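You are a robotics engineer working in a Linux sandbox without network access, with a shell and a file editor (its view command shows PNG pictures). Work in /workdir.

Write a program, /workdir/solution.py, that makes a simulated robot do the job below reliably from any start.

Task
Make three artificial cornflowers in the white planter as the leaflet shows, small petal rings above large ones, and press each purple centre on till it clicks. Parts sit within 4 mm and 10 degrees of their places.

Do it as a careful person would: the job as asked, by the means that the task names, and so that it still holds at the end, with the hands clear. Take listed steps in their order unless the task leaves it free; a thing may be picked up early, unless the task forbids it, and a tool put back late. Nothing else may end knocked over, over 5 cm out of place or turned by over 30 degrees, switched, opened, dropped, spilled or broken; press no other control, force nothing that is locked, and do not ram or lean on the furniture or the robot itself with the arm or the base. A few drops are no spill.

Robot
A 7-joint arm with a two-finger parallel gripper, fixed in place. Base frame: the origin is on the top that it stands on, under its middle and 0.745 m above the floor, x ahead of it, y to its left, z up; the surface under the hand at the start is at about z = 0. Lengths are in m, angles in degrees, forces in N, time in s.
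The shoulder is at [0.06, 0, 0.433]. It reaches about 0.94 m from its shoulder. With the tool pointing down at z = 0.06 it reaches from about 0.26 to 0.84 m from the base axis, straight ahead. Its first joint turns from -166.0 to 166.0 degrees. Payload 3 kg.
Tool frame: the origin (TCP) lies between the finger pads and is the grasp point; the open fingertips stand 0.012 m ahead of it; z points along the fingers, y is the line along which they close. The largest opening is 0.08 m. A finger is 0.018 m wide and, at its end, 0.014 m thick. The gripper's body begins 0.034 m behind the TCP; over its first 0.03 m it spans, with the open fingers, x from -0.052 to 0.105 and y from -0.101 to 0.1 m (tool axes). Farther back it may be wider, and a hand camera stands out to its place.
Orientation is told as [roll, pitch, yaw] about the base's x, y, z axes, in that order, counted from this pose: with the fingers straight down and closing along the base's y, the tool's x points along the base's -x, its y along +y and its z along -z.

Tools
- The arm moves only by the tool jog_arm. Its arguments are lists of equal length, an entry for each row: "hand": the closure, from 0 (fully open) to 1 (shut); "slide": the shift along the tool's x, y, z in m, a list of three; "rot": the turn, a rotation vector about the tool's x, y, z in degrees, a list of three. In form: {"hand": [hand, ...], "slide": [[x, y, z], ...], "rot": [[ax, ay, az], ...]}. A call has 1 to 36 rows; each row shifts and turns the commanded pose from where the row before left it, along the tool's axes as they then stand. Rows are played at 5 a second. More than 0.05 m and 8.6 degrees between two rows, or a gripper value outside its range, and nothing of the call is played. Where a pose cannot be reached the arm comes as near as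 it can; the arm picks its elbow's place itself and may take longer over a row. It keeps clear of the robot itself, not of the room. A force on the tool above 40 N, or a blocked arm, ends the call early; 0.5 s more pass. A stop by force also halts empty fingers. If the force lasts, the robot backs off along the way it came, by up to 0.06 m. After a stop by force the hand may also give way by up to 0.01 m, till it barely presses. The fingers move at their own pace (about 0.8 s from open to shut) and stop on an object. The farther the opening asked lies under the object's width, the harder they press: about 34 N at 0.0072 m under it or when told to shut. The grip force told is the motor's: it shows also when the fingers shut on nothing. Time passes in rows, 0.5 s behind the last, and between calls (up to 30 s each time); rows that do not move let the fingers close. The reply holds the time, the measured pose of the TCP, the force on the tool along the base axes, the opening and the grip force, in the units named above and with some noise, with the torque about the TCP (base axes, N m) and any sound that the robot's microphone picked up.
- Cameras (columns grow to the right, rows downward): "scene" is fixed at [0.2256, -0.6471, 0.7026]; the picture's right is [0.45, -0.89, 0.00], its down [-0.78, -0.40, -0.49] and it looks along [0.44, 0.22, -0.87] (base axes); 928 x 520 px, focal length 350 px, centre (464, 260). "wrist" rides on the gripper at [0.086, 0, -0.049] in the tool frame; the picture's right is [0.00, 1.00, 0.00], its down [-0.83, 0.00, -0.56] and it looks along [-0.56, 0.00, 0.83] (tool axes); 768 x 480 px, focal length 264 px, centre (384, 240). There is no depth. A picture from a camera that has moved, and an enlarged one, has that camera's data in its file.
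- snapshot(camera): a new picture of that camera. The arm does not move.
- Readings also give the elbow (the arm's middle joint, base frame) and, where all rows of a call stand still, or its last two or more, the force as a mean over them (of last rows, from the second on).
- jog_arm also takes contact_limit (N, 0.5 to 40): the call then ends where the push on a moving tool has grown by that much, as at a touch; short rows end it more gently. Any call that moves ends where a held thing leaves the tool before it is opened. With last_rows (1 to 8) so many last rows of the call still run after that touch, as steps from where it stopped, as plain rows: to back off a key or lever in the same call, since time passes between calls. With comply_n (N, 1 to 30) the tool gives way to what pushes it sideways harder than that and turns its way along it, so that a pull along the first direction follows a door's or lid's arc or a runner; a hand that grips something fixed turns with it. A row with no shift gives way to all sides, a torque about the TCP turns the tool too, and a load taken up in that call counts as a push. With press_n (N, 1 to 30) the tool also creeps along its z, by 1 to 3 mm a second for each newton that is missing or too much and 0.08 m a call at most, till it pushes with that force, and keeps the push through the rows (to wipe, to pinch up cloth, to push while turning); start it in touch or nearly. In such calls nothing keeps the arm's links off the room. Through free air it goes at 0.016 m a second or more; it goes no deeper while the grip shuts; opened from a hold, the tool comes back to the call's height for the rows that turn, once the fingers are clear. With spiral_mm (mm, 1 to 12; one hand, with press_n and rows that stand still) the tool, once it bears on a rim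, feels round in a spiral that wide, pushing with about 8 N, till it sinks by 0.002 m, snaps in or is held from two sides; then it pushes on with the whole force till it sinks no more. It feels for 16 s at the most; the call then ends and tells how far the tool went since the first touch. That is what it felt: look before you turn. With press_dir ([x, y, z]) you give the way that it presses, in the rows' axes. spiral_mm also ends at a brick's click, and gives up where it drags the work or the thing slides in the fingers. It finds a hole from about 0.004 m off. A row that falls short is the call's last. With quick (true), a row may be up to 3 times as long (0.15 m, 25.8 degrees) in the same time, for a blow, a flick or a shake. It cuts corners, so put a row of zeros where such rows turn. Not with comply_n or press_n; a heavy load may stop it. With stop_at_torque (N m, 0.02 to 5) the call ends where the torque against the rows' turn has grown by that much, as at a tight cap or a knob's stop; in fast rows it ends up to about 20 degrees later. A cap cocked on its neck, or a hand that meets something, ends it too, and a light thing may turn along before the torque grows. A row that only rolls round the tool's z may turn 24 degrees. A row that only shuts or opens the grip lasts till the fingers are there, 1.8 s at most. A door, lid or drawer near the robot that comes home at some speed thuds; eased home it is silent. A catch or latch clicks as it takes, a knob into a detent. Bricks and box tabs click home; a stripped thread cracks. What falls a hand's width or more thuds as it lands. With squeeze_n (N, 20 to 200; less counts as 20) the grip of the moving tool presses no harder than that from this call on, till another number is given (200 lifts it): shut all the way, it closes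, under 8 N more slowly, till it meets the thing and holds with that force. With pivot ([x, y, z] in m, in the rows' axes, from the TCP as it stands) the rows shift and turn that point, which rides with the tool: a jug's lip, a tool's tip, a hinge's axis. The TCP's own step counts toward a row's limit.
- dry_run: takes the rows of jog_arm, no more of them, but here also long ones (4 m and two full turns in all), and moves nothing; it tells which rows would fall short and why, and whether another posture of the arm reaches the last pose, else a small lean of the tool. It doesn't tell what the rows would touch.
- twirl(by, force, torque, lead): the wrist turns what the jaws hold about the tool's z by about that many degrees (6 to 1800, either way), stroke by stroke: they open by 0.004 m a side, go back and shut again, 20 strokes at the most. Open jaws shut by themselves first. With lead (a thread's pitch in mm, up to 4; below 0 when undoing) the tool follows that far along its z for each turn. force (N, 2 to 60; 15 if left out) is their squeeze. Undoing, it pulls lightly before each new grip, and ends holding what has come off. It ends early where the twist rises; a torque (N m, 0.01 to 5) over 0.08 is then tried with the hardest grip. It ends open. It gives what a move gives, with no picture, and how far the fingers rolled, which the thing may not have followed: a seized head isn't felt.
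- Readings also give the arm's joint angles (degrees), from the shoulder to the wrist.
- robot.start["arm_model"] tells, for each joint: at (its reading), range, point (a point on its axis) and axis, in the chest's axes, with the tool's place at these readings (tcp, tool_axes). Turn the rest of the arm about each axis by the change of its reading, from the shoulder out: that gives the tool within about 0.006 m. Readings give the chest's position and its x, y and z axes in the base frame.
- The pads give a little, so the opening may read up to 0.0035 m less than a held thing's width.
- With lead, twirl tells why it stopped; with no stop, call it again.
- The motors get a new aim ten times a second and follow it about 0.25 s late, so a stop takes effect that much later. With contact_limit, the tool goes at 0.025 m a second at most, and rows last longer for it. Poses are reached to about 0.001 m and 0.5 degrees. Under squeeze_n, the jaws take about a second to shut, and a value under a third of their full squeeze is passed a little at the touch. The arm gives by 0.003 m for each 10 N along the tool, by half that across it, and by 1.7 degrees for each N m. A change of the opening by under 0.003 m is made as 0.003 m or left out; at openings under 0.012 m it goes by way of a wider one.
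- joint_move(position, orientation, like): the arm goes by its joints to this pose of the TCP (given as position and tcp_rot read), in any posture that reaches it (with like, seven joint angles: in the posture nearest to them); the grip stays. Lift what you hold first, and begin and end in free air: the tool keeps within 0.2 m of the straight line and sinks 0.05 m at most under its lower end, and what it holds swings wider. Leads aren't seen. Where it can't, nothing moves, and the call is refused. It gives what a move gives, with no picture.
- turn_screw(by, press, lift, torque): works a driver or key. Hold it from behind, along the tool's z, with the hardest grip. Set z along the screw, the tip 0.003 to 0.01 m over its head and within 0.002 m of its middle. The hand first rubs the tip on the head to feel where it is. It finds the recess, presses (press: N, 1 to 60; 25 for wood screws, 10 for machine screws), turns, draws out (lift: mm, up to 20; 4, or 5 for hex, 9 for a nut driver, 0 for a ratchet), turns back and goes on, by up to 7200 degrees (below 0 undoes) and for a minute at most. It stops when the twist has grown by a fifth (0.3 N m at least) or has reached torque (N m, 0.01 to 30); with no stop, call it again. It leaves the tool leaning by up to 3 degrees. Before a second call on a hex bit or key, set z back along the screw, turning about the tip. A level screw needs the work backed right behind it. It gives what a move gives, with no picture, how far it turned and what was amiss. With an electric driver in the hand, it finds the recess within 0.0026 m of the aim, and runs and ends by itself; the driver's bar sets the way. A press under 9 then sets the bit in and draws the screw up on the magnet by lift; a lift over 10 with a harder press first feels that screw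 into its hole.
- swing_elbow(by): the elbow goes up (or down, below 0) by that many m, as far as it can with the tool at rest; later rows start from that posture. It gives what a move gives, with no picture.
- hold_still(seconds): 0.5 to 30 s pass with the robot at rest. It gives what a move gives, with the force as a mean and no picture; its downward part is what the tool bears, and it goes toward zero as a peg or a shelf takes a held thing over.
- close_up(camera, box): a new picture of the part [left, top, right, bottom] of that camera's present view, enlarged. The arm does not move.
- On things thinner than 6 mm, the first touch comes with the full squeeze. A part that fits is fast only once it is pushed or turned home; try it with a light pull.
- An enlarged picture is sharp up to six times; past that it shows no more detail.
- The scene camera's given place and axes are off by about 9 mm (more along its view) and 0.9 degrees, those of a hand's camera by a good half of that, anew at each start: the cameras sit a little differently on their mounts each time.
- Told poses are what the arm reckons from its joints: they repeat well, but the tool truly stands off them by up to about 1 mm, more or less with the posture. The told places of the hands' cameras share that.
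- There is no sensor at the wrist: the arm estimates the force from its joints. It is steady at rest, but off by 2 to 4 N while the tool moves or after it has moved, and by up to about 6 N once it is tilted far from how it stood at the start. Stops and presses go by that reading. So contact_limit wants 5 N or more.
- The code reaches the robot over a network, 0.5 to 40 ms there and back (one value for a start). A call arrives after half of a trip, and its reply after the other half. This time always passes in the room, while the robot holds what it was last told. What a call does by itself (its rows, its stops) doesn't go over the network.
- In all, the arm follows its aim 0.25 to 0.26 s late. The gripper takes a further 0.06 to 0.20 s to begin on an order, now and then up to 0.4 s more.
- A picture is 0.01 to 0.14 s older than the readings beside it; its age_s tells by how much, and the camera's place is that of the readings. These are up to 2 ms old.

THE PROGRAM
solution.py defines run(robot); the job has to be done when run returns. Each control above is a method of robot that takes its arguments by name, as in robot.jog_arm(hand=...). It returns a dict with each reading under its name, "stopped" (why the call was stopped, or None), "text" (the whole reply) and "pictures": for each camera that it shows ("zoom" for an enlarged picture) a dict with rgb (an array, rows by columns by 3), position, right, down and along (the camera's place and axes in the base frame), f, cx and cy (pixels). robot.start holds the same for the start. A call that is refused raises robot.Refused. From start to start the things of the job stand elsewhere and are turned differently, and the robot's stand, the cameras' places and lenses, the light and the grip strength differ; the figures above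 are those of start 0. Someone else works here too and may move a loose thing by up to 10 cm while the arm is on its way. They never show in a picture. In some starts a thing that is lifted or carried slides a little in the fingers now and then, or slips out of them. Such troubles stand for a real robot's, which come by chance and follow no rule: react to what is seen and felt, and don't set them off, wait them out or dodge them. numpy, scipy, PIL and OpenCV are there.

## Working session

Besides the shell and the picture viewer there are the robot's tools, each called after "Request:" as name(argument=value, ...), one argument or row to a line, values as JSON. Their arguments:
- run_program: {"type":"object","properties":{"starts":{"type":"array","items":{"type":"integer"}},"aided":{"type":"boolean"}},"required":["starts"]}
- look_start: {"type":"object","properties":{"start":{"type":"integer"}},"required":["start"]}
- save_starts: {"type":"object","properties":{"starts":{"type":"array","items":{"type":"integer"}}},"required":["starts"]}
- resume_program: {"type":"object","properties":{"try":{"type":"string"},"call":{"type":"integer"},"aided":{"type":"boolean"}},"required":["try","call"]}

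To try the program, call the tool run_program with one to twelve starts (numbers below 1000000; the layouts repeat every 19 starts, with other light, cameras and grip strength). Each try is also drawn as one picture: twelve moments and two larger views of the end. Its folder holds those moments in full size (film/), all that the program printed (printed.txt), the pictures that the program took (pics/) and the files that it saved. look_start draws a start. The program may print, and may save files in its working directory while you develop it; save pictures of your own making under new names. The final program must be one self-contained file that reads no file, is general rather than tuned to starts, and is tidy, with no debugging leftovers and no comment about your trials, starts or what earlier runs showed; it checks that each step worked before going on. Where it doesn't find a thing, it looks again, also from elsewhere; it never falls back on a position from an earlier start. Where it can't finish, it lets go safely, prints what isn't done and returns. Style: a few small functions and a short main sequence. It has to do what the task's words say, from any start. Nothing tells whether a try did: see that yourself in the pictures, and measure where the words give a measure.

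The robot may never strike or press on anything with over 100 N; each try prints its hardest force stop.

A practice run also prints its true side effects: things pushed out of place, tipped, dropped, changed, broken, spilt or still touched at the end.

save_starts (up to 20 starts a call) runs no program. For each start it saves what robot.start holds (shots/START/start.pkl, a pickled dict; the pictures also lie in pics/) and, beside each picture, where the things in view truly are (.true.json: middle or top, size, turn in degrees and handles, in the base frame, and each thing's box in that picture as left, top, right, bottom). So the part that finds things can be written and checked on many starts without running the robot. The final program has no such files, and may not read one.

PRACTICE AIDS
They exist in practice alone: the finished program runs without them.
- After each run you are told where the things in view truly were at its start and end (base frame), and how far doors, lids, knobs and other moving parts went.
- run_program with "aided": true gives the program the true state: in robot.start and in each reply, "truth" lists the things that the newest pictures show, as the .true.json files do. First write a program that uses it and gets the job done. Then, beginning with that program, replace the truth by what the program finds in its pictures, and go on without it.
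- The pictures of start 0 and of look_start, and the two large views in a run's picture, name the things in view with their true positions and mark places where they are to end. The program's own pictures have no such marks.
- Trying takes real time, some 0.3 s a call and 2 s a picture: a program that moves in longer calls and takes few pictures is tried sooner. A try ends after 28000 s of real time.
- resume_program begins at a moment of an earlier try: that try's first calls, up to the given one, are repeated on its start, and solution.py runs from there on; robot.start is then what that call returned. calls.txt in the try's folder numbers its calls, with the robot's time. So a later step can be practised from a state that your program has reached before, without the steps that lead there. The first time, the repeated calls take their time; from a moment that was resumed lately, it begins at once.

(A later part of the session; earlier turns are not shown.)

```bash
cd /workdir; ls runs | tail -15; cat pr.sh tr.sh mk.sh; wc -l p1.py p2.py p3.py p4.py sol.py
```

```text
032_start69
033_start69
034_start69
035_start79
035_start80
035_start81
035_start82
035_start83
035_start84
035_start85
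035_start86
035_start87
035_start88
035_start89
035_start90
sed -e 's/ j=\[[^]]*\]//' -e 's/np.float64//g' -e 's/ at \[[^]]*\]//' -e "s/'stopped: //" -e 's/  */ /g' runs/$1/printed.txt | grep -v '^ *$' | cut -c1-${2:-150}
bash pr.sh $1 ${2:-150} | grep -v -E "planter|^ fit|^ got|^ put|heard: snap|row [0-9]*: F'\]" | awk '/^==/{h=$0;next}{if(h){print h;h=""}print}' | sed -e 's/ true .*//' -e 's/Adding the .* to flower [0-9]: / X /' -e 's/ \[[0-9, ]*\] mid/ mid/'
cat p1.py p2.py p3.py p4.py > sol.py; cat sol.py dev.py dev2.py > solution.py
if [ -n "$1" ]; then echo "DROPS, DROP_SHARE, LAST = $1" >> solution.py; cat dev3.py >> solution.py; fi
python3 -c "import solution" && wc -l sol.py
   320 p1.py
   201 p2.py
   298 p3.py
   571 p4.py
  1390 sol.py
  2780 total
```

```bash
cd /workdir; cat p1.py
```

```text
"""Builds three cornflowers in the planter from the parts on the two boards, as the leaflet shows."""
from collections import namedtuple
from functools import lru_cache
from itertools import product

import cv2
import numpy as np
from scipy import ndimage
from scipy.optimize import least_squares
from scipy.spatial import cKDTree
from scipy.spatial.transform import Rotation

MM = 0.001
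UP = np.array([0., 0., 1.])
SHOULDER = np.array([.06, 0, .433])
TABLE = np.array([[-.04, -.59, .002], [.88, -.17, .19]])  # the room that is searched, and its cells
CELL = 3 * MM
PITCH, SOCKET_HEIGHT, BED = .092, .054, .049  # the planter's sockets, and the height of its bed
STEREO, HOVER = .032, .065  # half the way between two pictures; how far from a part they are taken
CAMERA = np.array([.086, 0, -.049])
CAMERA_AXES = Rotation.from_matrix([[0, -.8286, -.56], [1, 0, 0], [0, -.56, .8286]]).as_matrix()

# Hue from, hue to, least saturation.
COLOURS = {'green': (64, 160, .2), 'bright green': (68, 150, .3), 'yellow': (42, 64, .5), 'blue': (205, 258, .25),
           'pink': (318, 375, .3), 'purple': (262, 335, .15), 'dull purple': (255, 372, .08), 'cream': (22, 58, .15)}

# A pose is the middle of a thing's foot and its axes: z runs up its bore, x along its leaves.
Pose = namedtuple('Pose', 'p R')
# A shape (mm) has turned pieces, each a colour and a profile of (height, radius), a hold, the height at which the next
# part rests on it, how deep it is threaded before it is let go, and perhaps the edge of a leaf blade.
Shape = namedtuple('Shape', 'name pieces hold seat depth blade', defaults=[None] * 4)
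# The gripped point's height and width, how far it lies ahead of the TCP, and the hand's usual pitch; for a point off
# the axis also how far out it lies and how the hand is turned there.
Hold = namedtuple('Hold', 'height width ahead pitch out turn', defaults=[0, (0, 0, 0)])
Fit = namedtuple('Fit', 'pose score colour')
Part = namedtuple('Part', 'shape pose')
Blob = namedtuple('Blob', 'colour points')


def stem_shape(name, length, collar):
    profile = [(0, 0), (0, 1.4), (2, 2.6), (collar - 5, 2.6), (collar - 1, 5.2), (collar, 5.2), (collar, 2.6),
               (length - 2, 2.6), (length, 1.4), (length, 0)]
    return Shape(name, [('green', profile)], Hold(length - 27, 5.2, 0, -35), collar, 37)


def ring_shape(name, colour, hub, rim, radius, depth):
    pieces = [('green', [(0, 2.95), (0, 6.17), (hub, 6.17), (hub, 2.95)]),
              (colour, [(3, 6.1), (rim, radius), (rim, 0)])]
    return Shape(name, pieces, Hold(rim, 2 * radius + 2, 3.5, 0), hub, depth)


SHORT, LONG = stem_shape('short stem', 130, 60), stem_shape('long stem', 165, 82)
BLADE = [(6, .6, 2.9), (10, 4, 7.9), (15, 6.7, 13.7), (21, 7.9, 19.5), (27, 7.1, 24.3), (34, 4.3, 28.7), (41, .5, 31.6)]
LEAF = Shape('leaf pair', [('green', [(0, 3.1), (0, 6.2), (14, 6.2), (14, 3.1)])], Hold(14, 12, 5.5, 0), 0, 36, BLADE)
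BULB = [(0, 3), (0, 5.9), (3, 8), (6, 9.45), (10, 10.55), (14, 10.8), (19, 10.05), (24, 7.65), (24, 2.42)]
PIN = [(48.4, 2.42), (50.5, 1.15), (50.5, 0)]
CUP = Shape('cup', [('green', BULB + PIN)], Hold(38, 5, 0, 0), 24, 12)
LARGE_BLUE, LARGE_YELLOW = (ring_shape(f'large {c} ring', c, 9.2, 12.5, 26, 22) for c in ('blue', 'yellow'))
SMALL_BLUE, SMALL_YELLOW = (ring_shape(f'small {c} ring', c, 9.1, 13.5, 18, 12.5) for c in ('blue', 'yellow'))
BUD = ring_shape('pink bud ring', 'pink', 18.3, 22.5, 19, 22)
CENTRE = Shape('centre', [('purple', [(0, 2.8), (0, 6.95), (13.5, 6.95), (13.5, 6.3)]),
                          ('purple', [(15, 5.6), (17, 5.6), (17, 0)])], Hold(13, 13.5, 5.5, 0), 0, 5.5)
CENTRE_OUTLINE = Shape('centre', [('dull purple', CENTRE.pieces[0][1]),
                                  ('dull purple', [(13.5, 5.9), (17.8, 5.7), (17.8, 0)])])
SOCKET = Shape('socket', [('cream', [(-.1, 8), (0, 8), (0, 5.2)])])
STEM_TIP = Shape('stem tip', [('green', [(-45, 2.6), (-2, 2.6), (0, 1.4), (0, 0)])])
SOCKET_DEPTH, CUP_DEPTH, BOARD = .0345, .013, .008

# The leaflet's steps as (flower, part), the flowers counted from the left, and each flower's leaves against the row.
STALKS = [(1, LONG), (2, SHORT), (0, SHORT), (0, LEAF), (1, LEAF), (2, LEAF)]
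HEADS = [(0, CUP), (1, CUP), (2, CUP), (0, LARGE_BLUE), (1, LARGE_YELLOW), (2, BUD), (0, SMALL_BLUE), (1, SMALL_YELLOW),
         (0, CENTRE), (1, CENTRE), (2, CENTRE)]
STEPS = STALKS + HEADS
LEAF_TURNS = (25, -15, 35)
# How far beside the measured post the hand aims, each time that a part has not gone on.
NUDGES = MM * np.array([(0, 0, 0), (0, 0, 0), (1.5, 0, 0), (-1.5, 0, 0)])
ATTEMPTS = 10
SHAPES = list({shape.name: shape for _, shape in STEPS}.values())


# ---------------------------------------------------------------- geometry

def unit(v):
    return v / np.maximum(np.linalg.norm(v, axis=-1, keepdims=True), 1e-12)


def rotation(angles):
    return Rotation.from_euler('xyz', angles, degrees=True).as_matrix()


def turned_by(vector):
    return Rotation.from_rotvec(vector).as_matrix()


def tool_axes(angles):
    return rotation(angles) @ np.diag([-1., 1., -1.])


def heading(v):
    return np.degrees(np.arctan2(v[1], v[0]))


def tilt(R):
    return np.degrees(np.arccos(np.clip(R[2, 2], -1, 1)))


def upright(p, yaw=0.):
    return Pose(np.array(p, float), rotation([0, 0, yaw]))


def compose(a, b):
    return Pose(a.p + a.R @ b.p, a.R @ b.R)


def inverse(a):
    return Pose(-a.R.T @ a.p, a.R.T)


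def along(pose, height):
    return pose.p + height * pose.R[:, 2]


def shifted(pose, by):
    return Pose(pose.p + by, pose.R)


def backed(tool, by):
    return shifted(tool, -by * tool.R[:, 2])


def spun(pose, angle):
    return Pose(pose.p, pose.R @ rotation([0, 0, angle]))


def between(a, b, step):
    """Poses on the straight way from a to b, a step and 7 degrees apart at the most."""
    turn = Rotation.from_matrix(a.R.T @ b.R).as_rotvec()
    count = int(max(np.linalg.norm(b.p - a.p) / step, np.linalg.norm(turn) / np.radians(7))) + 1
    return [Pose(a.p + s * (b.p - a.p), a.R @ turned_by(s * turn)) for s in np.arange(1, count + 1) / count]


def grid(*axes):
    return np.array(list(product(*axes)), float)


def is_stem(shape):
    return shape.name in (SHORT.name, LONG.name)


def height_of(shape):
    return max([z for _, profile in shape.pieces for z, _ in profile] + [z for _, _, z in shape.blade or []]) * MM


def surface(shape, pose):
    """Points all over the shape, about 5 mm apart."""
    points = [(sx * x, sy * y, z) for x, y, z in shape.blade or [] for sx in (-1, 1) for sy in (-1, 1)]
    for _, profile in shape.pieces:
        for a, b in zip(profile, profile[1:]):
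            for z, r in np.linspace(a, b, int(np.hypot(a[0] - b[0], a[1] - b[1]) / 5) + 1, endpoint=False):
                angles = np.linspace(0, 2 * np.pi, int(r) + 2, endpoint=False)
                points += [(r * np.cos(t), r * np.sin(t), z) for t in angles]
    return pose.p + np.array(points) * MM @ pose.R.T


# ---------------------------------------------------------------- seeing

class View:
    """A picture of the hand's camera, with the camera's measured mounting error taken out."""

    def __init__(self, picture, mount):
        axes = Rotation.from_matrix(np.array([picture[k] for k in ('right', 'down', 'along')]).T).as_matrix()
        self.eye = picture['position'] + axes @ mount[:3]
        self.axes = axes @ turned_by(mount[3:])
        self.f, self.middle = picture['f'], np.array([picture['cx'], picture['cy']]) - .5
        self.rgb = cv2.GaussianBlur(picture['rgb'].astype('f4'), (0, 0), .8)

    def pixels(self, points):
        d = (points - self.eye) @ self.axes
        return self.middle + self.f * d[..., :2] / np.maximum(d[..., 2:], 1e-4)

    def sees(self, points, margin=3):
        uv = self.pixels(points)
        return ((uv > margin) & (uv < np.array(self.rgb.shape[1::-1]) - margin)).all(-1)

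    def sample(self, image, points):
        uv = self.pixels(points).astype('f4')
        return cv2.remap(image, uv[..., 0], uv[..., 1], cv2.INTER_LINEAR, borderMode=cv2.BORDER_REPLICATE)

    @lru_cache(14)
    def mask(self, colour):
        hsv = cv2.cvtColor(cv2.GaussianBlur(self.rgb, (0, 0), .8) + 3, cv2.COLOR_RGB2HSV)
        low, high, least = COLOURS[colour]
        off = np.abs((hsv[..., 0] - (low + high) / 2 + 180) % 360 - 180)
        return np.clip(((high - low) / 2 - off) / 8 + .5, 0, 1) * np.clip((hsv[..., 1] - least) / .12 + .5, 0, 1)

    @lru_cache(14)
    def edges(self, blur):
        """Cosine and sine of twice the direction across the edge at each pixel; short where there is none."""
        soft = cv2.GaussianBlur(np.sqrt(self.rgb), (0, 0), blur) * blur / 8
        gx, gy = cv2.Sobel(soft, -1, 1, 0), cv2.Sobel(soft, -1, 0, 1)
        both = np.dstack([(gx * gx - gy * gy).sum(2), 2 * (gx * gy).sum(2)])
        return both / ((gx * gx + gy * gy).sum(2, keepdims=True) + .1 ** 2)


def turned_edges(profile, eye):
    """Rows (point, outward normal, tangent, 1 for silhouette or 0 for crease) of what an eye sees of a turned piece."""
    zr = np.array(profile, float) * MM
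    normals = unit(np.diff(zr, axis=0) * [1, -1])[:, ::-1]
    reach, toward, rows = np.hypot(*eye[:2]), np.arctan2(eye[1], eye[0]), []

    def add(z, r, angle, normal, tangent, outer):
        z, r, angle = np.broadcast_arrays(z, r, angle + toward)
        out, round_ = np.c_[np.cos(angle), np.sin(angle), 0 * z], np.c_[-np.sin(angle), np.cos(angle), 0 * z]
        run = round_ if tangent is None else tangent[1] * out + tangent[0] * UP
        rows.append(np.c_[r[:, None] * out + z[:, None] * UP, normal[1] * out + normal[0] * UP, run, outer + 0 * z])

    for a, b, normal in zip(zr, zr[1:], normals):
        cosine = (a[1] - normal[0] * (eye[2] - a[0]) / normal[1]) / reach if abs(normal[1]) > .01 else 9
        if abs(cosine) < 1:
            count = int(np.clip(np.linalg.norm(b - a) / MM, 1, 30))
            z, r = (a + (b - a) * (np.arange(count)[:, None] + .5) / count).T
            for side in (-1, 1):
                add(z, r, side * np.arccos(cosine), normal, b - a, 1)
    for i, (z, r) in enumerate(zr):
        pair = normals[[max(i - 1, 0), min(i, len(normals) - 1)]]
        if r == 0 or pair[0, 1] * pair[1, 0] < pair[0, 0] * pair[1, 1] - 1e-9:
            continue
        angle = np.linspace(-np.pi, np.pi, int(np.clip(6 * r / MM, 12, 48)), endpoint=False)
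        faces = np.sum([n[1] * (reach * np.cos(angle) - r) + n[0] * (eye[2] - z) > 0 for n in pair], axis=0)
        add(z, r, angle[faces == 1], pair.sum(0), None, 1)
        if pair[0] @ pair[1] < .5 or i in (0, len(normals)):
            add(z, r, angle[faces == 2], (0, 1), None, 0)
    return np.vstack(rows)


def blade_edges(blade):
    """The same rows for both edges of both leaf blades."""
    edge = np.array(blade) * MM
    rows = np.array([[*(a + share * (b - a)), 0, 1, 0, *(b - a), 1]
                     for share in (.2, .5, .8) for a, b in zip(edge, edge[1:])])
    return np.vstack([rows * ([sx, sy, 1] * 3 + [1]) for sx in (-1, 1) for sy in (-1, 1)])


def outline(shape, pose, eye):
    """For each piece: its colour, edge points, their outward directions as seen, and which of them are silhouette."""
    local = pose.R.T @ (eye - pose.p)
    pieces = [(colour, turned_edges(profile, local)) for colour, profile in shape.pieces]
    for colour, rows in pieces + ([('green', blade_edges(shape.blade))] if shape.blade else []):
        out = unit(np.cross(rows[:, 6:9], rows[:, :3] - local))
        out *= np.where((out * rows[:, 3:6]).sum(1, keepdims=True) < 0, -1, 1)
        if len(rows):
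            yield colour, pose.p + rows[:, :3] @ pose.R.T, out @ pose.R.T, rows[:, 9] > 0


def match(shape, pose, views, shifts, gap=1.2 * MM):
    """For each shift of the pose: how well the shape's colours end at its outline, and how well edges run along it."""
    colours, edges = [], []
    for view in views:
        blur = max(1, round(.35 * gap * view.f / np.linalg.norm(pose.p - view.eye)))
        for colour, points, out, outer in outline(shape, pose, view.eye):
            moved, mask = shifts[:, None] + points, view.mask(colour)
            colours.append((view.sample(mask, moved - gap * out) - view.sample(mask, moved + gap * out))[:, outer])
            if colour == shape.pieces[0][0]:
                u, v = unit(view.pixels(points + MM * out) - view.pixels(points)).T
                edges.append((view.sample(view.edges(blur), moved) * np.c_[u * u - v * v, 2 * u * v]).sum(2))
    return np.hstack(colours).mean(1), np.hstack(edges).mean(1)


def edge_offsets(shape, pose, view, reach):
    """Edge points, their directions, how far along these the picture's edge lies, and how clear it is."""
    steps = np.arange(-reach - .3 * MM, reach + .31 * MM, .05 * MM)
    blur = max(1.5, .5 * np.linalg.norm(pose.p - view.eye) / view.f / (.05 * MM))
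    for colour, points, out, outer in outline(shape, pose, view.eye):
        if colour != shape.pieces[0][0]:
            continue
        line = points[:, None] + steps[:, None] * out[:, None]
        seen = np.sqrt(view.sample(view.rgb, line))
        slope = np.linalg.norm(ndimage.gaussian_filter1d(seen, blur, axis=1, order=1, mode='nearest'), axis=2) * blur
        peak = (slope >= np.roll(slope, 1, 1)) & (slope >= np.roll(slope, -1, 1)) & (np.abs(steps) <= reach)
        fall = -20 * ndimage.gaussian_filter1d(view.sample(view.mask(colour), line), 8, axis=1, order=1, mode='nearest')
        belief = np.where(outer[:, None], np.clip(.5 + fall, .1, 1), .6) / (1 + (steps / reach) ** 2)
        merit = peak * np.tanh(slope / .15) * belief
        yield points, out, steps[merit.argmax(1)], merit.max(1) * view.sees(points)


def refine(shape, pose, views, prior, spread):
    """Moves the pose onto the edges in the views, held to the prior by its spread; gives the share of edges met too."""
    spring = np.kron(np.eye(2), prior.R.T) / np.array(spread)[:, None]
    stiff, pivot = spring.T @ spring, height_of(shape) / 2
    for reach in np.array([2.5, 2, 1.5, 1, .7, .5]) * MM:
        edges = [edge for view in views for edge in edge_offsets(shape, pose, view, reach)]
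        points, out, offset, merit = map(np.concatenate, zip(*edges))
        middle = along(pose, pivot)
        rows = np.c_[out, np.cross(points - middle, out)]
        back = np.r_[along(prior, pivot) - middle, Rotation.from_matrix(prior.R @ pose.R.T).as_rotvec()]
        step = np.zeros(6)
        for _ in range(6):
            weight = merit / (1 + ((rows @ step - offset) / (.25 * reach)) ** 2) / (.5 * MM) ** 2
            step = np.linalg.solve((rows.T * weight) @ rows + stiff, (rows.T * weight) @ offset + stiff @ back)
        R = turned_by(step[3:]) @ pose.R
        pose = Pose(middle + step[:3] - pivot * R[:, 2], R)
    return pose, np.mean((np.abs(rows @ step - offset) < .3 * MM) & (merit > .1))


def fit(shape, guess, views, reach, turn):
    """The pose near the guess that the views show best; reach (mm) and turn (degrees) go by the guess's axes."""
    reach, found = np.array(reach) * MM, []
    steps = [np.linspace(-r, r, 2 * int(r / (1.5 * MM)) + 1) if r >= 1.5 * MM else [0] for r in reach]
    shifts = grid(*steps) @ guess.R.T
    if turn[2] > 45:
        spins = [spun(guess, spin) for spin in range(-90, 90, 5)]
        guess = max(spins, key=lambda pose: sum(match(shape, pose, views, shifts)).max())
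    score = sum(match(shape, guess, views, shifts)) - .05 * np.sum((shifts @ guess.R / reach) ** 2, axis=1)
    for _ in range(3):
        shift = shifts[score.argmax()]
        score[np.linalg.norm(shifts - shift, axis=1) < 2.5 * MM] = -9
        pose, met = refine(shape, Pose(guess.p + shift, guess.R), views, guess, np.r_[reach, np.radians(turn)] / 2)
        colour, edge = match(shape, pose, views, np.zeros((1, 3)), .8 * MM)
        found.append(Fit(pose, (met + colour[0] + edge[0]) / 3, colour[0]))
    return max(found, key=lambda f: f.score)
```

```bash
cd /workdir; cat p2.py
```

```text
# ---------------------------------------------------------------- the arm

class Trouble(Exception):
    """A step went wrong and has to be begun anew."""


def hand_boxes(opening):
    """Opposite corners, in the tool frame, of both fingertips, both fingers, palm, back, camera and wrist."""
    w = opening / 2
    return np.array([[(-.009, w, -.012), (.009, w + .014, .012)], [(-.009, -w - .014, -.012), (.009, -w, .012)],
                     [(-.01, w, -.036), (.01, w + .028, -.012)], [(-.01, -w - .028, -.036), (.01, -w, -.012)],
                     [(-.028, -.104, -.12), (.028, .104, -.036)], [(-.054, -.035, -.1), (0, .035, -.036)],
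                     [(0, -.024, -.11), (.106, .024, -.035)], [(-.075, -.075, -.33), (.075, .075, -.11)]])


def lowest(tool, boxes):
    return tool.p[2] + (boxes * tool.R[2]).min(1).sum(1).min()


def wrist_of(tool):
    """Where the wrist joint is: behind the hand and to the side of the base."""
    z = tool.R[:, 2]
    return tool.p - .21 * z + .088 * unit(np.cross(z, np.cross((SHOULDER - tool.p) * [1, 1, 0], z)))


def clearance(tool, opening, points):
    """The least gap between the points and the hand or the wrist joint."""
    boxes, local = hand_boxes(opening), (points[:, None] - tool.p) @ tool.R
    gaps = np.linalg.norm(np.maximum(np.maximum(boxes[:, 0] - local, local - boxes[:, 1]), 0), axis=2)
    return min(gaps.min(), np.linalg.norm(points - wrist_of(tool), axis=1).min() - .055)


def facing(tool, point, least=4):
    """The tool's pose shifted on the level till the camera sees the point well, clear of the fingers."""
    eye = tool.p + tool.R @ CAMERA
    x, _, z = tool.R.T @ (point - eye)
    angle = np.clip(np.arctan2(-x, z), np.radians(least), np.radians(40))
    ray = tool.R @ [-np.sin(angle), 0, np.cos(angle)]
    return shifted(tool, point - eye - ray * (point[2] - eye[2]) / ray[2])


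def looking_down(tool):
    """The tool's pose with the fingers turned to within 40 degrees of straight down."""
    over = np.radians(max(140 - tilt(tool.R), 0))
    return Pose(tool.p, turned_by(over * unit(np.cross(UP, tool.R[:, 2]))) @ tool.R)


class Arm:
    def __init__(self, robot):
        self.robot, self.reading, self.model = robot, robot.start, robot.start['arm_model']
        self.closure, self.mount, self.clicked, self.misses = 0., np.zeros(6), False, 0
        self.part = self.held = None

    @property
    def pose(self):
        return Pose(np.array(self.reading['position'], float), tool_axes(self.reading['tcp_rot']))

    def moved(self, joints):
        """How the first joints, at these angles, move the link behind them from where the model has it."""
        pose, count = Pose(np.array(self.robot.start['chest position'], float), np.eye(3)), len(joints)
        turns = np.array(self.model['axis'][:count]) * (joints - self.model['at'][:count])[:, None]
        for R, point in zip(Rotation.from_rotvec(turns, degrees=True).as_matrix(), np.array(self.model['point'])):
            pose = compose(pose, Pose(point - R @ point, R))
        return pose

    def forward(self, joints):
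        return compose(self.moved(joints), Pose(np.array(self.model['tcp']), np.array(self.model['tool_axes']).T))

    def clear_of(self, tool, obstacles):
        """Joint angles for the pose if the forearm's end, which bulges along the wrist's axis, has room; else None."""
        joints = self.joints_for(tool)
        if joints is not None:
            link = self.moved(joints[:5])
            balls = link.p + (self.model['point'][5] + np.outer([0, .04, .08], self.model['axis'][5])) @ link.R.T
            if min(balls[:, 2].min(), np.linalg.norm(obstacles[:, None] - balls, axis=2).min()) > .06:
                return joints

    def joints_for(self, tool):
        """Joint angles for the pose with the elbow up and the forearm unrolled; None unless well within reach."""
        def miss(q):
            pose, over = self.forward(q), q[6] - np.clip(q[6], low[6] + 7, high[6] - 7)
            return np.r_[(pose.p - tool.p) / MM, 100 * (pose.R - tool.R).ravel(), q[2] / 40, q[4] / 120, over]
        if np.linalg.norm(wrist_of(tool) - SHOULDER) > .73:
            return None
        bearing, (low, high) = heading(tool.p - SHOULDER), np.array(self.model['range']).T
        roll = (bearing - heading(tool.R[:, 1]) + 270 - (low[6] + high[6]) / 2) % 360 - 180 + (low[6] + high[6]) / 2
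        solved = least_squares(miss, [bearing, 20, 0, 130, 0, 40, roll], method='lm', max_nfev=300)
        q, reached = solved.x, np.abs(solved.fun[:12]).max() < .5
        if reached and (q > low + 3).all() and (q < high - 2).all() and abs(q[2]) < 28 and q[3] > 31:
            return q

    def note(self, reading):
        """Takes in a reply: listens for a click, and notices when the held part is gone."""
        self.reading, text = reading, reading['text']
        sounds = [line for line in text.split('\n') if line.startswith('heard')]
        self.clicked |= any('snap' in sound or 'click' in sound for sound in sounds)
        slack = reading['grip_force'] < 3 or 'left the tool' in text
        if self.part and (slack or reading['width'] < min(.4 * self.part.hold.width * MM, .002)):
            name, self.part = self.part.name, None
            raise Trouble(f'the {name} slipped out of the fingers')

    def follow(self, poses, **options):
        """Moves the tool through the poses, one in each row; tells whether it went all the way."""
        steps = [compose(inverse(a), b) for a, b in zip([self.pose] + poses, poses)]
        rows = np.round([[step.p, Rotation.from_matrix(step.R).as_rotvec(degrees=True)] for step in steps], 8)
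        for first in range(0, len(rows), 36):
            slide, rot = rows[first:first + 36].swapaxes(0, 1).tolist()
            self.note(self.robot.jog_arm(hand=[self.closure] * len(rot), slide=slide, rot=rot, **options))
            if self.reading['stopped']:
                return False
        return np.linalg.norm(self.pose.p - poses[-1].p) < .006

    def go(self, goal, step=.04, rest=1, **options):
        return self.follow(between(self.pose, goal, step) + [goal] * rest, **options)

    def creep(self, goal, step=.003, limit=7):
        """Moves slowly and stops at a touch."""
        return self.go(goal, step, rest=0, contact_limit=limit)

    def settle(self, goal, point=(0, 0, 0)):
        """Corrects the last millimetre, so that the point of the tool frame is where the goal has it."""
        for _ in range(3):
            error = goal.p + goal.R @ point - self.pose.p - self.pose.R @ point
            if np.linalg.norm(error) > .3 * MM:
                self.go(shifted(self.pose, error), .002)

    def grip(self, opening):
        self.closure = float(np.clip(1 - opening / .08, 0, 1))
        self.note(self.robot.jog_arm(hand=[self.closure] * 2, slide=[[0, 0, 0]] * 2, rot=[[0, 0, 0]] * 2, squeeze_n=20))

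    def wait(self):
        self.note(self.robot.hold_still(seconds=.5))

    def swing(self, goal, splits=2):
        """Goes by the joints through free air, in halves if the whole way is refused."""
        joints = self.joints_for(goal)
        if joints is None:
            raise Trouble('a pose is out of reach')
        angles = Rotation.from_matrix(goal.R @ np.diag([-1., 1., -1.])).as_euler('xyz', degrees=True).tolist()
        try:
            self.note(self.robot.joint_move(position=goal.p.tolist(), orientation=angles, like=joints.tolist()))
        except self.robot.Refused as refusal:
            if not splits:
                raise Trouble(str(refusal))
            half = self.forward((joints + self.reading['joint angles']) / 2)
            self.swing(self.above(half, min(self.underside(self.pose), self.underside(goal))), splits - 1)
            self.swing(goal, splits - 1)
        if self.reading['stopped']:
            raise Trouble('the arm was stopped on its way')

    def underside(self, tool):
        """The height of the lowest point of the hand and of what it holds."""
        low = lowest(tool, hand_boxes(.08))
        return min(low, surface(self.part, compose(tool, self.held))[:, 2].min()) if self.part else low

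    def above(self, tool, level):
        """The tool's pose raised till all is over the level, and drawn toward mid reach as far as the arm needs it."""
        tool = shifted(tool, max(level - self.underside(tool), 0) * UP)
        out = (tool.p - SHOULDER) * [1, 1, 0]
        for share in np.linspace(0, 1, 13):
            pose = shifted(tool, share * (.52 * unit(out) - out))
            if self.joints_for(pose) is not None:
                return pose
        return tool

    def reaches_over(self, tool, level):
        return self.joints_for(self.above(tool, level)) is not None

    def travel(self, goal, level):
        """Rises over the level, crosses, and stops over the goal."""
        if self.underside(self.pose) < level - .005:
            self.go(self.above(self.pose, level), rest=0)
        goal = self.above(goal, level)
        if np.linalg.norm(goal.p - self.pose.p) < .15 and np.trace(goal.R.T @ self.pose.R) > 2.9:
            self.go(goal, .02)
        else:
            self.swing(goal)

    def zoom(self, box):
        return View(self.robot.close_up(camera='wrist', box=list(map(float, box)))['pictures']['zoom'], self.mount)

    def look(self, points, margin):
        """A picture of the hand's camera, enlarged to just take in the points and the margin round them."""
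        axes, size = self.pose.R @ CAMERA_AXES, np.array([384., 240.])
        d = (points - self.pose.p - self.pose.R @ CAMERA) @ axes - self.mount[:3]
        d[:, 2] = np.maximum(d[:, 2], .02)
        corners = np.vstack([size + 264 * (d[:, :2] + side * margin) / d[:, 2:] for side in (-1, 1)])
        low, high = corners.min(0), corners.max(0)
        half = size * np.clip(((high - low) / 2 / size).max(), 1 / 6, .99)
        middle = np.clip((low + high) / 2, half, 2 * size - half)
        return self.zoom(np.r_[middle - half, middle + half])

    def measure(self, shape, guess, reach, turn):
        """Fits the shape to two pictures, taken from either side of where the tool stands."""
        stand, views = self.pose, []
        for side in (-1, 1):
            self.go(shifted(stand, side * STEREO * stand.R[:, 1]), .02, rest=2)
            views.append(self.look(surface(shape, guess), max(reach) * MM + .004))
        return fit(shape, guess, views, reach, turn)
```

```bash
cd /workdir; cat p3.py
```

```text
# ---------------------------------------------------------------- finding things

STATIONS = [Pose(np.array([x, y, .36]), tool_axes([0, pitch, yaw])) for x, y, yaw, pitch in (
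    (.42, -.38, 90, 12), (.64, -.37, 90, 12), (.66, -.32, -80, 10), (.46, -.33, -90, 10), (.25, -.36, -80, 10),
    (.28, -.38, 90, 8), (.22, -.44, 100, -12), (.1, -.38, 90, 8), (.04, -.44, 80, -12))]
SURVEY_LEVEL = .29
# The hand's yaw, pitch and height over the planter for measuring the camera.
SIGHTS = [(135, 0, .15), (80, 25, .2), (40, -20, .16), (10, 25, .15), (-30, 0, .2), (-60, 30, .15), (-100, 0, .15)]
# The room behind the work, where the leaflet leans, and the robot's own foot.
BACK = grid(np.arange(.26, .77, .02), np.arange(0, .31, .02)) @ [[1, 0, 0], [0, .5, .866]] + [0, -.2, 0]
FOOT = [(.11 * np.cos(t), .11 * np.sin(t), z) for t, z in grid(np.arange(0, 6.3, .2), np.arange(0, .4, .03))]
FIXTURES = np.vstack([BACK, FOOT])


def find_planter(view):
    """The three sockets of the dark bed in a white rim that the view shows, from left (-x) to right."""
    px = 2 * MM
    x, y = np.meshgrid(np.arange(-70, 71) * px, np.arange(-20, 21) * px)
    model = (np.abs(x) > .133) | (np.abs(y) > .033) | (np.hypot((x + PITCH / 2) % PITCH - PITCH / 2, y) < .008)
    light, best = np.log(view.rgb.mean(2) + 10), (.4, None)
    square = np.stack(np.meshgrid(np.arange(-190, 191) * px, np.arange(-150, 151) * px, [0.]), -1)[:, :, 0]
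    for yaw in range(-90, 90, 2):
        plane = square @ rotation([0, 0, yaw]).T + [*TABLE.mean(0)[:2], SOCKET_HEIGHT]
        scores = cv2.matchTemplate(view.sample(light, plane), model.astype('f4'), cv2.TM_CCOEFF_NORMED)
        _, score, _, (i, j) = cv2.minMaxLoc(scores)
        if score > best[0]:
            best = score, row_of(plane[j + 20, i + 70], rotation([0, 0, yaw])[:, 0])
    return best[1]


def row_of(middle, direction):
    return middle + np.outer([-PITCH, 0, PITCH], unit(direction))


def sight_sockets(arm, sockets):
    """For each stand over the planter: the camera's pose, the joints, which sockets it sees and in which directions."""
    for yaw, pitch, height in SIGHTS:
        arm.travel(Pose(sockets[1] + height * UP, tool_axes([0, pitch, yaw])), .185)
        arm.wait()
        view, rays = arm.look(sockets, .03), {}
        for i, socket in enumerate(sockets):
            guesses = [upright(socket + nearer * unit(view.eye - socket)) for nearer in (-.016, 0, .016)]
            rough = [fit(SOCKET, guess, [view], [24, 24, .01], [.01] * 3).pose for guess in guesses]
            pose, met = max((refine(SOCKET, r, [view], r, [.02] * 3 + [1e-4] * 3) for r in rough), key=lambda r: r[1])
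            if met > .7:
                rays[i] = unit(pose.p - view.eye) @ view.axes
        joints = np.array(arm.reading['joint angles'])
        yield Pose(view.eye, view.axes), joints, list(rays), np.reshape(list(rays.values()), (-1, 3))


def calibrate(arm, sockets):
    """Measures how the camera sits on the hand, and the sockets with it; None if the pictures disagree."""
    arm.mount = np.zeros(6)
    sights = list(sight_sockets(arm, sockets))

    def miss(row, mount, joint_errors=np.zeros(7)):
        gaps, mounting = [], Pose(mount[:3], turned_by(mount[3:]))
        for camera, joints, seen, rays in sights:
            error = compose(arm.forward(joints + np.degrees(joint_errors)), inverse(arm.forward(joints)))
            camera = compose(error, compose(camera, mounting))
            gaps.append(np.cross(rays @ camera.R.T, row_of(row[:3], row[3:])[seen] - camera.p).ravel() / MM)
        return np.hstack(gaps + [25 * mount[:3], 15 * mount[3:], 50 * joint_errors, np.linalg.norm(row[3:]) - 1])
    options, row = dict(x_scale=MM, loss='soft_l1', f_scale=.2), np.r_[sockets[1], unit(sockets[2] - sockets[0])]
    solved = least_squares(lambda x: miss(x[:6], x[6:12], x[12:]), np.r_[row, np.zeros(13)], **options)
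    if sum(len(seen) for _, _, seen, _ in sights) >= 12 and np.sort(np.abs(solved.fun))[-3] < .8:
        arm.mount = solved.x[6:12]
        row = least_squares(miss, row, args=(arm.mount,), **options).x
        return row_of(row[:3], row[3:] * [1, 1, 0])


def locate_planter(arm, bench):
    """Looks for the planter from one station after the other; the first time, it measures the camera on it too."""
    for stand in STATIONS:
        arm.travel(stand, max(bench.level(), SURVEY_LEVEL))
        arm.wait()
        sockets = find_planter(arm.zoom([4, 2, 764, 477]))
        if sockets is not None and bench.sockets is None:
            sockets = calibrate(arm, sockets)
        elif sockets is not None:
            sockets[:, 2], view = bench.sockets[:, 2], arm.look(sockets, .04)
            fits = [fit(SOCKET, upright(socket), [view], [7, 7, .01], [.01] * 3) for socket in sockets]
            sockets = np.array([f.pose.p if f.score > .4 else socket for f, socket in zip(fits, sockets)])
            moved = np.median(np.linalg.norm(sockets - bench.sockets, axis=1)) > .0025
            sockets = row_of(sockets.mean(0), sockets[2] - sockets[0]) if moved else bench.sockets
        if sockets is not None:
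            bench.sockets = sockets
            return
    raise Trouble('the planter is not to be seen')


def in_planter(points, sockets):
    """Which points lie in the planter or in the room that its flowers take."""
    local = (points - sockets[1]) @ rotation([0, 0, heading(sockets[2] - sockets[0])])
    x, y, z = np.abs(local[..., 0]), np.abs(local[..., 1]), local[..., 2]
    off = np.hypot(np.minimum(x, np.abs(x - PITCH)), y)
    return (x < .14) & (y < .04) & (points[..., 2] < BED) | (off < .009) | (off < .05) & (z > .024)


def unhidden(view, things):
    """255 at the view's pixels that none of the things, each a set of points, covers; else 0."""
    free = np.full(view.rgb.shape[:2], 255, 'u1')
    for points in things:
        if view.sees(points, -200).all():
            cv2.fillConvexPoly(free, cv2.convexHull(view.pixels(points).astype('i4')), 0)
    return cv2.erode(free, np.ones((5, 5)))


def carve(views, bench):
    """Blobs of space that have a part's colour in the views from all round and are no known part, the largest first."""
    colours, known = ('bright green', 'yellow', 'blue', 'pink', 'purple'), [surface(*part) for part in bench.known()]
    planter = np.vstack([bench.rim(), bench.rim() * [1, 1, 0]])
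    maps = [np.dstack([cv2.dilate(255 * view.mask(c), np.ones((3, 3))) for c in colours]
                      + [unhidden(view, known), unhidden(view, known + [planter])]).astype('u1') for view in views]
    floor = np.stack(np.meshgrid(*[np.arange(a, b, CELL) for a, b in TABLE.T[:2]], [0.]), -1)[:, :, 0]
    heights, solid, blobs = np.arange(*TABLE[:, 2], CELL), [], []
    for z in heights:
        cells, votes, count = floor + z * UP, 0, 0
        for view, layers in zip(views, maps):
            ray, shown = cells - view.eye, view.sample(layers, cells)
            steep = np.hypot(ray[..., 0], ray[..., 1]) < -1.6 * ray[..., 2]
            seen = view.sees(cells) & steep & (shown[..., -1 if z < BED else -2] > 0)
            votes, count = votes + seen[..., None] * shown[..., :-2] / 255, count + seen[..., None]
        solid.append((votes > np.maximum(.72 * count, 2.2)) & ~in_planter(cells, bench.sockets)[..., None])
    for k, colour in enumerate(colours):
        labels, _ = ndimage.label(np.array(solid)[..., k], np.ones((3, 3, 3)))
        for layer, row, column in ndimage.value_indices(labels, ignore_value=0).values():
            if len(layer) >= 15 and heights[layer.min()] < .1:
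                blobs.append(Blob(colour.split()[-1], floor[row, column] + heights[layer, None] * UP))
    return sorted(blobs, key=lambda blob: -len(blob.points))


def on_board(pose):
    return tilt(pose.R) < 8 and abs(pose.p[2] - BOARD) < .004


def turn_reach(shape):
    """How far a standing part may be turned from its guess, in degrees: stems lean in their rail, leaves point."""
    return [4, 4, .5] if is_stem(shape) else [1.5, 1.5, 8 if shape.blade else .5]


def likeness(shape, pose, views, reach=0, gap=1.6 * MM):
    """How well the shape matches the nearest views that show all of it, each of which may be a little out; at which
    shift of up to reach steps it does so; and those views."""
    points, steps = surface(shape, pose), np.arange(-reach - 1, reach + 2) * 1.6 * MM
    near = sorted((v for v in views if v.sees(points).all()), key=lambda v: np.linalg.norm(v.eye - pose.p))[:6]
    if len(near) < 2:
        return 0, pose, near
    shifts = grid(steps, steps, [0])
    scores = np.array([sum(match(shape, pose, [view], shifts, gap)).reshape(len(steps), -1) / 2 for view in near])
    score = (.3 * scores + .7 * ndimage.maximum_filter(scores, (1, 3, 3))).mean(0)
    return score.max(), shifted(pose, shifts[score.argmax()]), near


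def standing_at(blob):
    """An upright pose on the board, in the blob's middle and along its length."""
    middle = np.median(blob.points[:, :2], 0)
    return upright([*middle, BOARD], heading(np.linalg.svd(blob.points[:, :2] - middle, full_matrices=False)[2][0]))


def standing_part(blob, views):
    """The part that stands upright on its board where the blob is, or None."""
    found, heights = [(.45, None)], blob.points[:, 2] - BOARD
    for shape in SHAPES:
        if shape.pieces[-1][0] != blob.colour or not heights.min() < height_of(shape) < 3 * heights.max():
            continue
        score, pose, near = likeness(shape, standing_at(blob), views, 9, 2 * MM)
        if score > .25:
            pose = refine(shape, pose, near, pose, [.002, .002, .0003, *np.radians(turn_reach(shape)) / 2])[0]
            found.append((likeness(shape, pose, near)[0] * (1.08 if shape is LONG else 1), Part(shape, pose)))
    return max(found, key=lambda f: f[0])[1]


def nearness(view, blob, known):
    """An image that is 1 on the blob's colour and falls off round it; it counts for less where known parts are."""
    mask, scale = view.mask(blob.colour), MM * view.f / np.linalg.norm(view.eye - blob.points[0])
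    away = cv2.distanceTransform((mask < .5).astype('u1'), cv2.DIST_L2, 3) / scale
    weight = np.where(unhidden(view, known), 1, .6).astype('f4')
    return weight * (cv2.GaussianBlur(mask, (0, 0), scale) + 2 * np.exp(-away / 10)) / 3


def swarm(shape, blob, views, known, rng, count=2400):
    """Poses that keep the shape inside its colour in all views, bred from random ones through the blob."""
    local, maps = surface(shape, upright([0, 0, 0])), [nearness(view, blob, known) for view in views]
    middle = local.mean(0)
    local = rng.permutation(local - middle)[:90]
    turns, best = Rotation.from_quat(rng.normal(size=(count, 4))), np.full(count, -np.inf)
    p, R = rng.choice(blob.points, count) - turns.apply(rng.choice(local, count)), turns.as_matrix()
    for step in np.geomspace(.01, .0006, 60):
        new_p = p + step * rng.normal(size=p.shape)
        new_R = turned_by(step / np.abs(local).max() * rng.normal(size=p.shape)) @ R
        points = new_p[:, None] + local @ new_R.swapaxes(1, 2)
        sunk = np.maximum(-points[..., 2].min(1), 0)
        score = np.mean([view.sample(image, points).mean(1) for view, image in zip(views, maps)], 0) - 30 * sunk
        better = score > best
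        p[better], R[better], best[better] = new_p[better], new_R[better], score[better]
        keep = np.argsort(-best)[:max(int(.93 * len(best)), 100)]
        p, R, best = p[keep], R[keep], best[keep]
    return [Pose(a - b @ middle, b) for a, b in zip(p, R)]


def lying_fit(shape, blob, views, known):
    """The shape's best fit to the blob's views in any orientation."""
    rng, shifts, half = np.random.default_rng(0), grid(*[range(-4, 5, 2)] * 3) * MM, height_of(shape) / 2

    def scored(pose, turn=np.zeros(3)):
        R = pose.R @ turned_by(turn)
        pose = Pose(along(pose, half) - half * R[:, 2], R)
        score = sum(match(shape, pose, views, shifts, 1.6 * MM))
        return score.max(), shifted(pose, shifts[score.argmax()])
    tries = [scored(pose) for pose in swarm(shape, blob, views, known, rng)]
    level = upright(along(max(tries, key=lambda t: t[0])[1], half) - half * UP)
    for lean, way in np.radians(grid([45, 90, 135, 180], range(0, 360, 15))):
        tries.append(scored(level, lean * np.array([np.cos(way), np.sin(way), 0])))
    for angle in np.array([.006, .005, .004, .003, .002]) / max(2 * half, .02):
        tries = sorted(tries, key=lambda t: -t[0])[:12]
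        tries += [scored(pose, angle * rng.normal(size=3)) for _, pose in tries for _ in range(6)]
    poses = [pose for _, pose in sorted(tries, key=lambda t: -t[0])[:4]]
    poses += [scored(pose, [np.pi, 0, 0])[1] for pose in poses[:2]]
    fits = [fit(shape, pose, views, [3] * 3, [20, 20, 20 if shape.blade else .5]) for pose in poses]
    fallen = max(fits, key=lambda f: f.score)
    standing = fit(shape, standing_at(blob), views, [10, 10, 1], turn_reach(shape))
    return fallen if fallen.score > standing.score + .03 else standing


def covering(shape, pose, view):
    """How well the silhouette of a small shape of convex pieces and the patch of its colour cover each other."""
    drawn, mask = np.zeros(view.rgb.shape[:2], 'f4'), view.mask(shape.pieces[0][0])
    for _, points, _, _ in outline(shape, pose, view.eye):
        cv2.fillConvexPoly(drawn, cv2.convexHull((16 * view.pixels(points)).astype('i4')), 1, shift=4)
    near = unhidden(view, [along(pose, height_of(shape) / 2) + grid(*[(-.013, .013)] * 3)]) == 0
    return (drawn * mask).sum() / max(np.maximum(drawn, mask * near).sum(), 1)


def lying_centre(blob, views):
    """A centre's best fit in any orientation; it is nearly as wide as long, so its silhouette and footing decide."""
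    def merit(found):
        low = surface(CENTRE_OUTLINE, found.pose)[:, 2].min()
        cover = np.mean([covering(CENTRE_OUTLINE, found.pose, view) for view in views])
        return cover - 15 * min(abs(low), abs(low - BOARD), .003)

    def best(middle, turns):
        poses = [Pose(middle - height_of(CENTRE) / 2 * R[:, 2], R) for R in rotation(turns)]
        return max((fit(CENTRE_OUTLINE, pose, views, [5] * 3, [20, 20, .5]) for pose in poses), key=merit)
    upright_or_flat = np.vstack([grid([0], [0, 180], [0]), grid([0], [90], range(0, 360, 30))])
    first = best(np.median(blob.points, 0), upright_or_flat)
    turns = np.vstack([upright_or_flat, grid([0], [55, 125], range(0, 360, 45))])
    return max(first, best(along(first.pose, height_of(CENTRE) / 2), turns), key=merit)


def close_views(arm, bench, points, margin):
    """Enlarged pictures of the points from all sides that the arm reaches."""
    middle, level, views = np.median(points, 0), bench.level(), []
    for yaw in (150, 90, 30, -30, -90, -150):
        for pitch, angle in ((0, 26), (0, 40), (-12, 40), (0, 4)):
            stand = facing(Pose(middle * [1, 1, 0] + (level + .02) * UP, tool_axes([0, pitch, yaw])), middle, angle)
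            if clearance(stand, .08, FIXTURES) > .01 and arm.clear_of(stand, FIXTURES) is not None:
                arm.travel(stand, level)
                arm.wait()
                views.append(arm.look(points, margin))
                break
    return views


def overlaps(part, others):
    middles = [surface(*other).mean(0) for other in others if other.shape is part.shape]
    return any(np.linalg.norm(surface(*part).mean(0) - middle) < .008 for middle in middles)


def lying_part(arm, bench, shape, blobs):
    """Looks closely at the blobs that might be the shape, and gives the part or None."""
    size = np.ptp(surface(shape, upright([0, 0, 0])), axis=0).max()
    blobs = [(b, np.ptp(b.points[:, :2], axis=0).max()) for b in blobs if b.colour == shape.pieces[-1][0]]
    for blob, extent in [(b, extent) for b, extent in blobs if extent < 1.5 * size + .03][:4]:
        views = close_views(arm, bench, blob.points, .015 + .7 * max(size - extent, 0))
        if len(views) < 2:
            continue
        known = [surface(*part) for part in bench.known()]
        found = lying_centre(blob, views) if shape is CENTRE else lying_fit(shape, blob, views, known)
        if found.score > .37 and not overlaps(Part(shape, found.pose), bench.parts):
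            p, R = found.pose
            return Part(shape, Pose(p, R if shape.blade else rotation([0, tilt(R), heading(R[:, 2])])))


def survey(arm, bench):
    """Finds all loose parts anew: first those on the boards, then any that are still missing."""
    views = []
    for stand in STATIONS:
        arm.travel(stand, max(bench.level(), SURVEY_LEVEL))
        arm.wait()
        views += [arm.zoom([0, 40, 416, 300]), arm.zoom([352, 40, 768, 300])]
    bench.parts = [part for part in bench.parts if on_board(part.pose) and likeness(*part, views)[0] > .45]
    for blob in carve(views, bench):
        if all(np.linalg.norm(surface(*part) - np.median(blob.points, 0), axis=1).min() > .016 for part in bench.parts):
            bench.parts += filter(None, [standing_part(blob, views)])
    for shape in bench.missing():
        bench.parts += filter(None, [lying_part(arm, bench, shape, carve(views, bench))])
```

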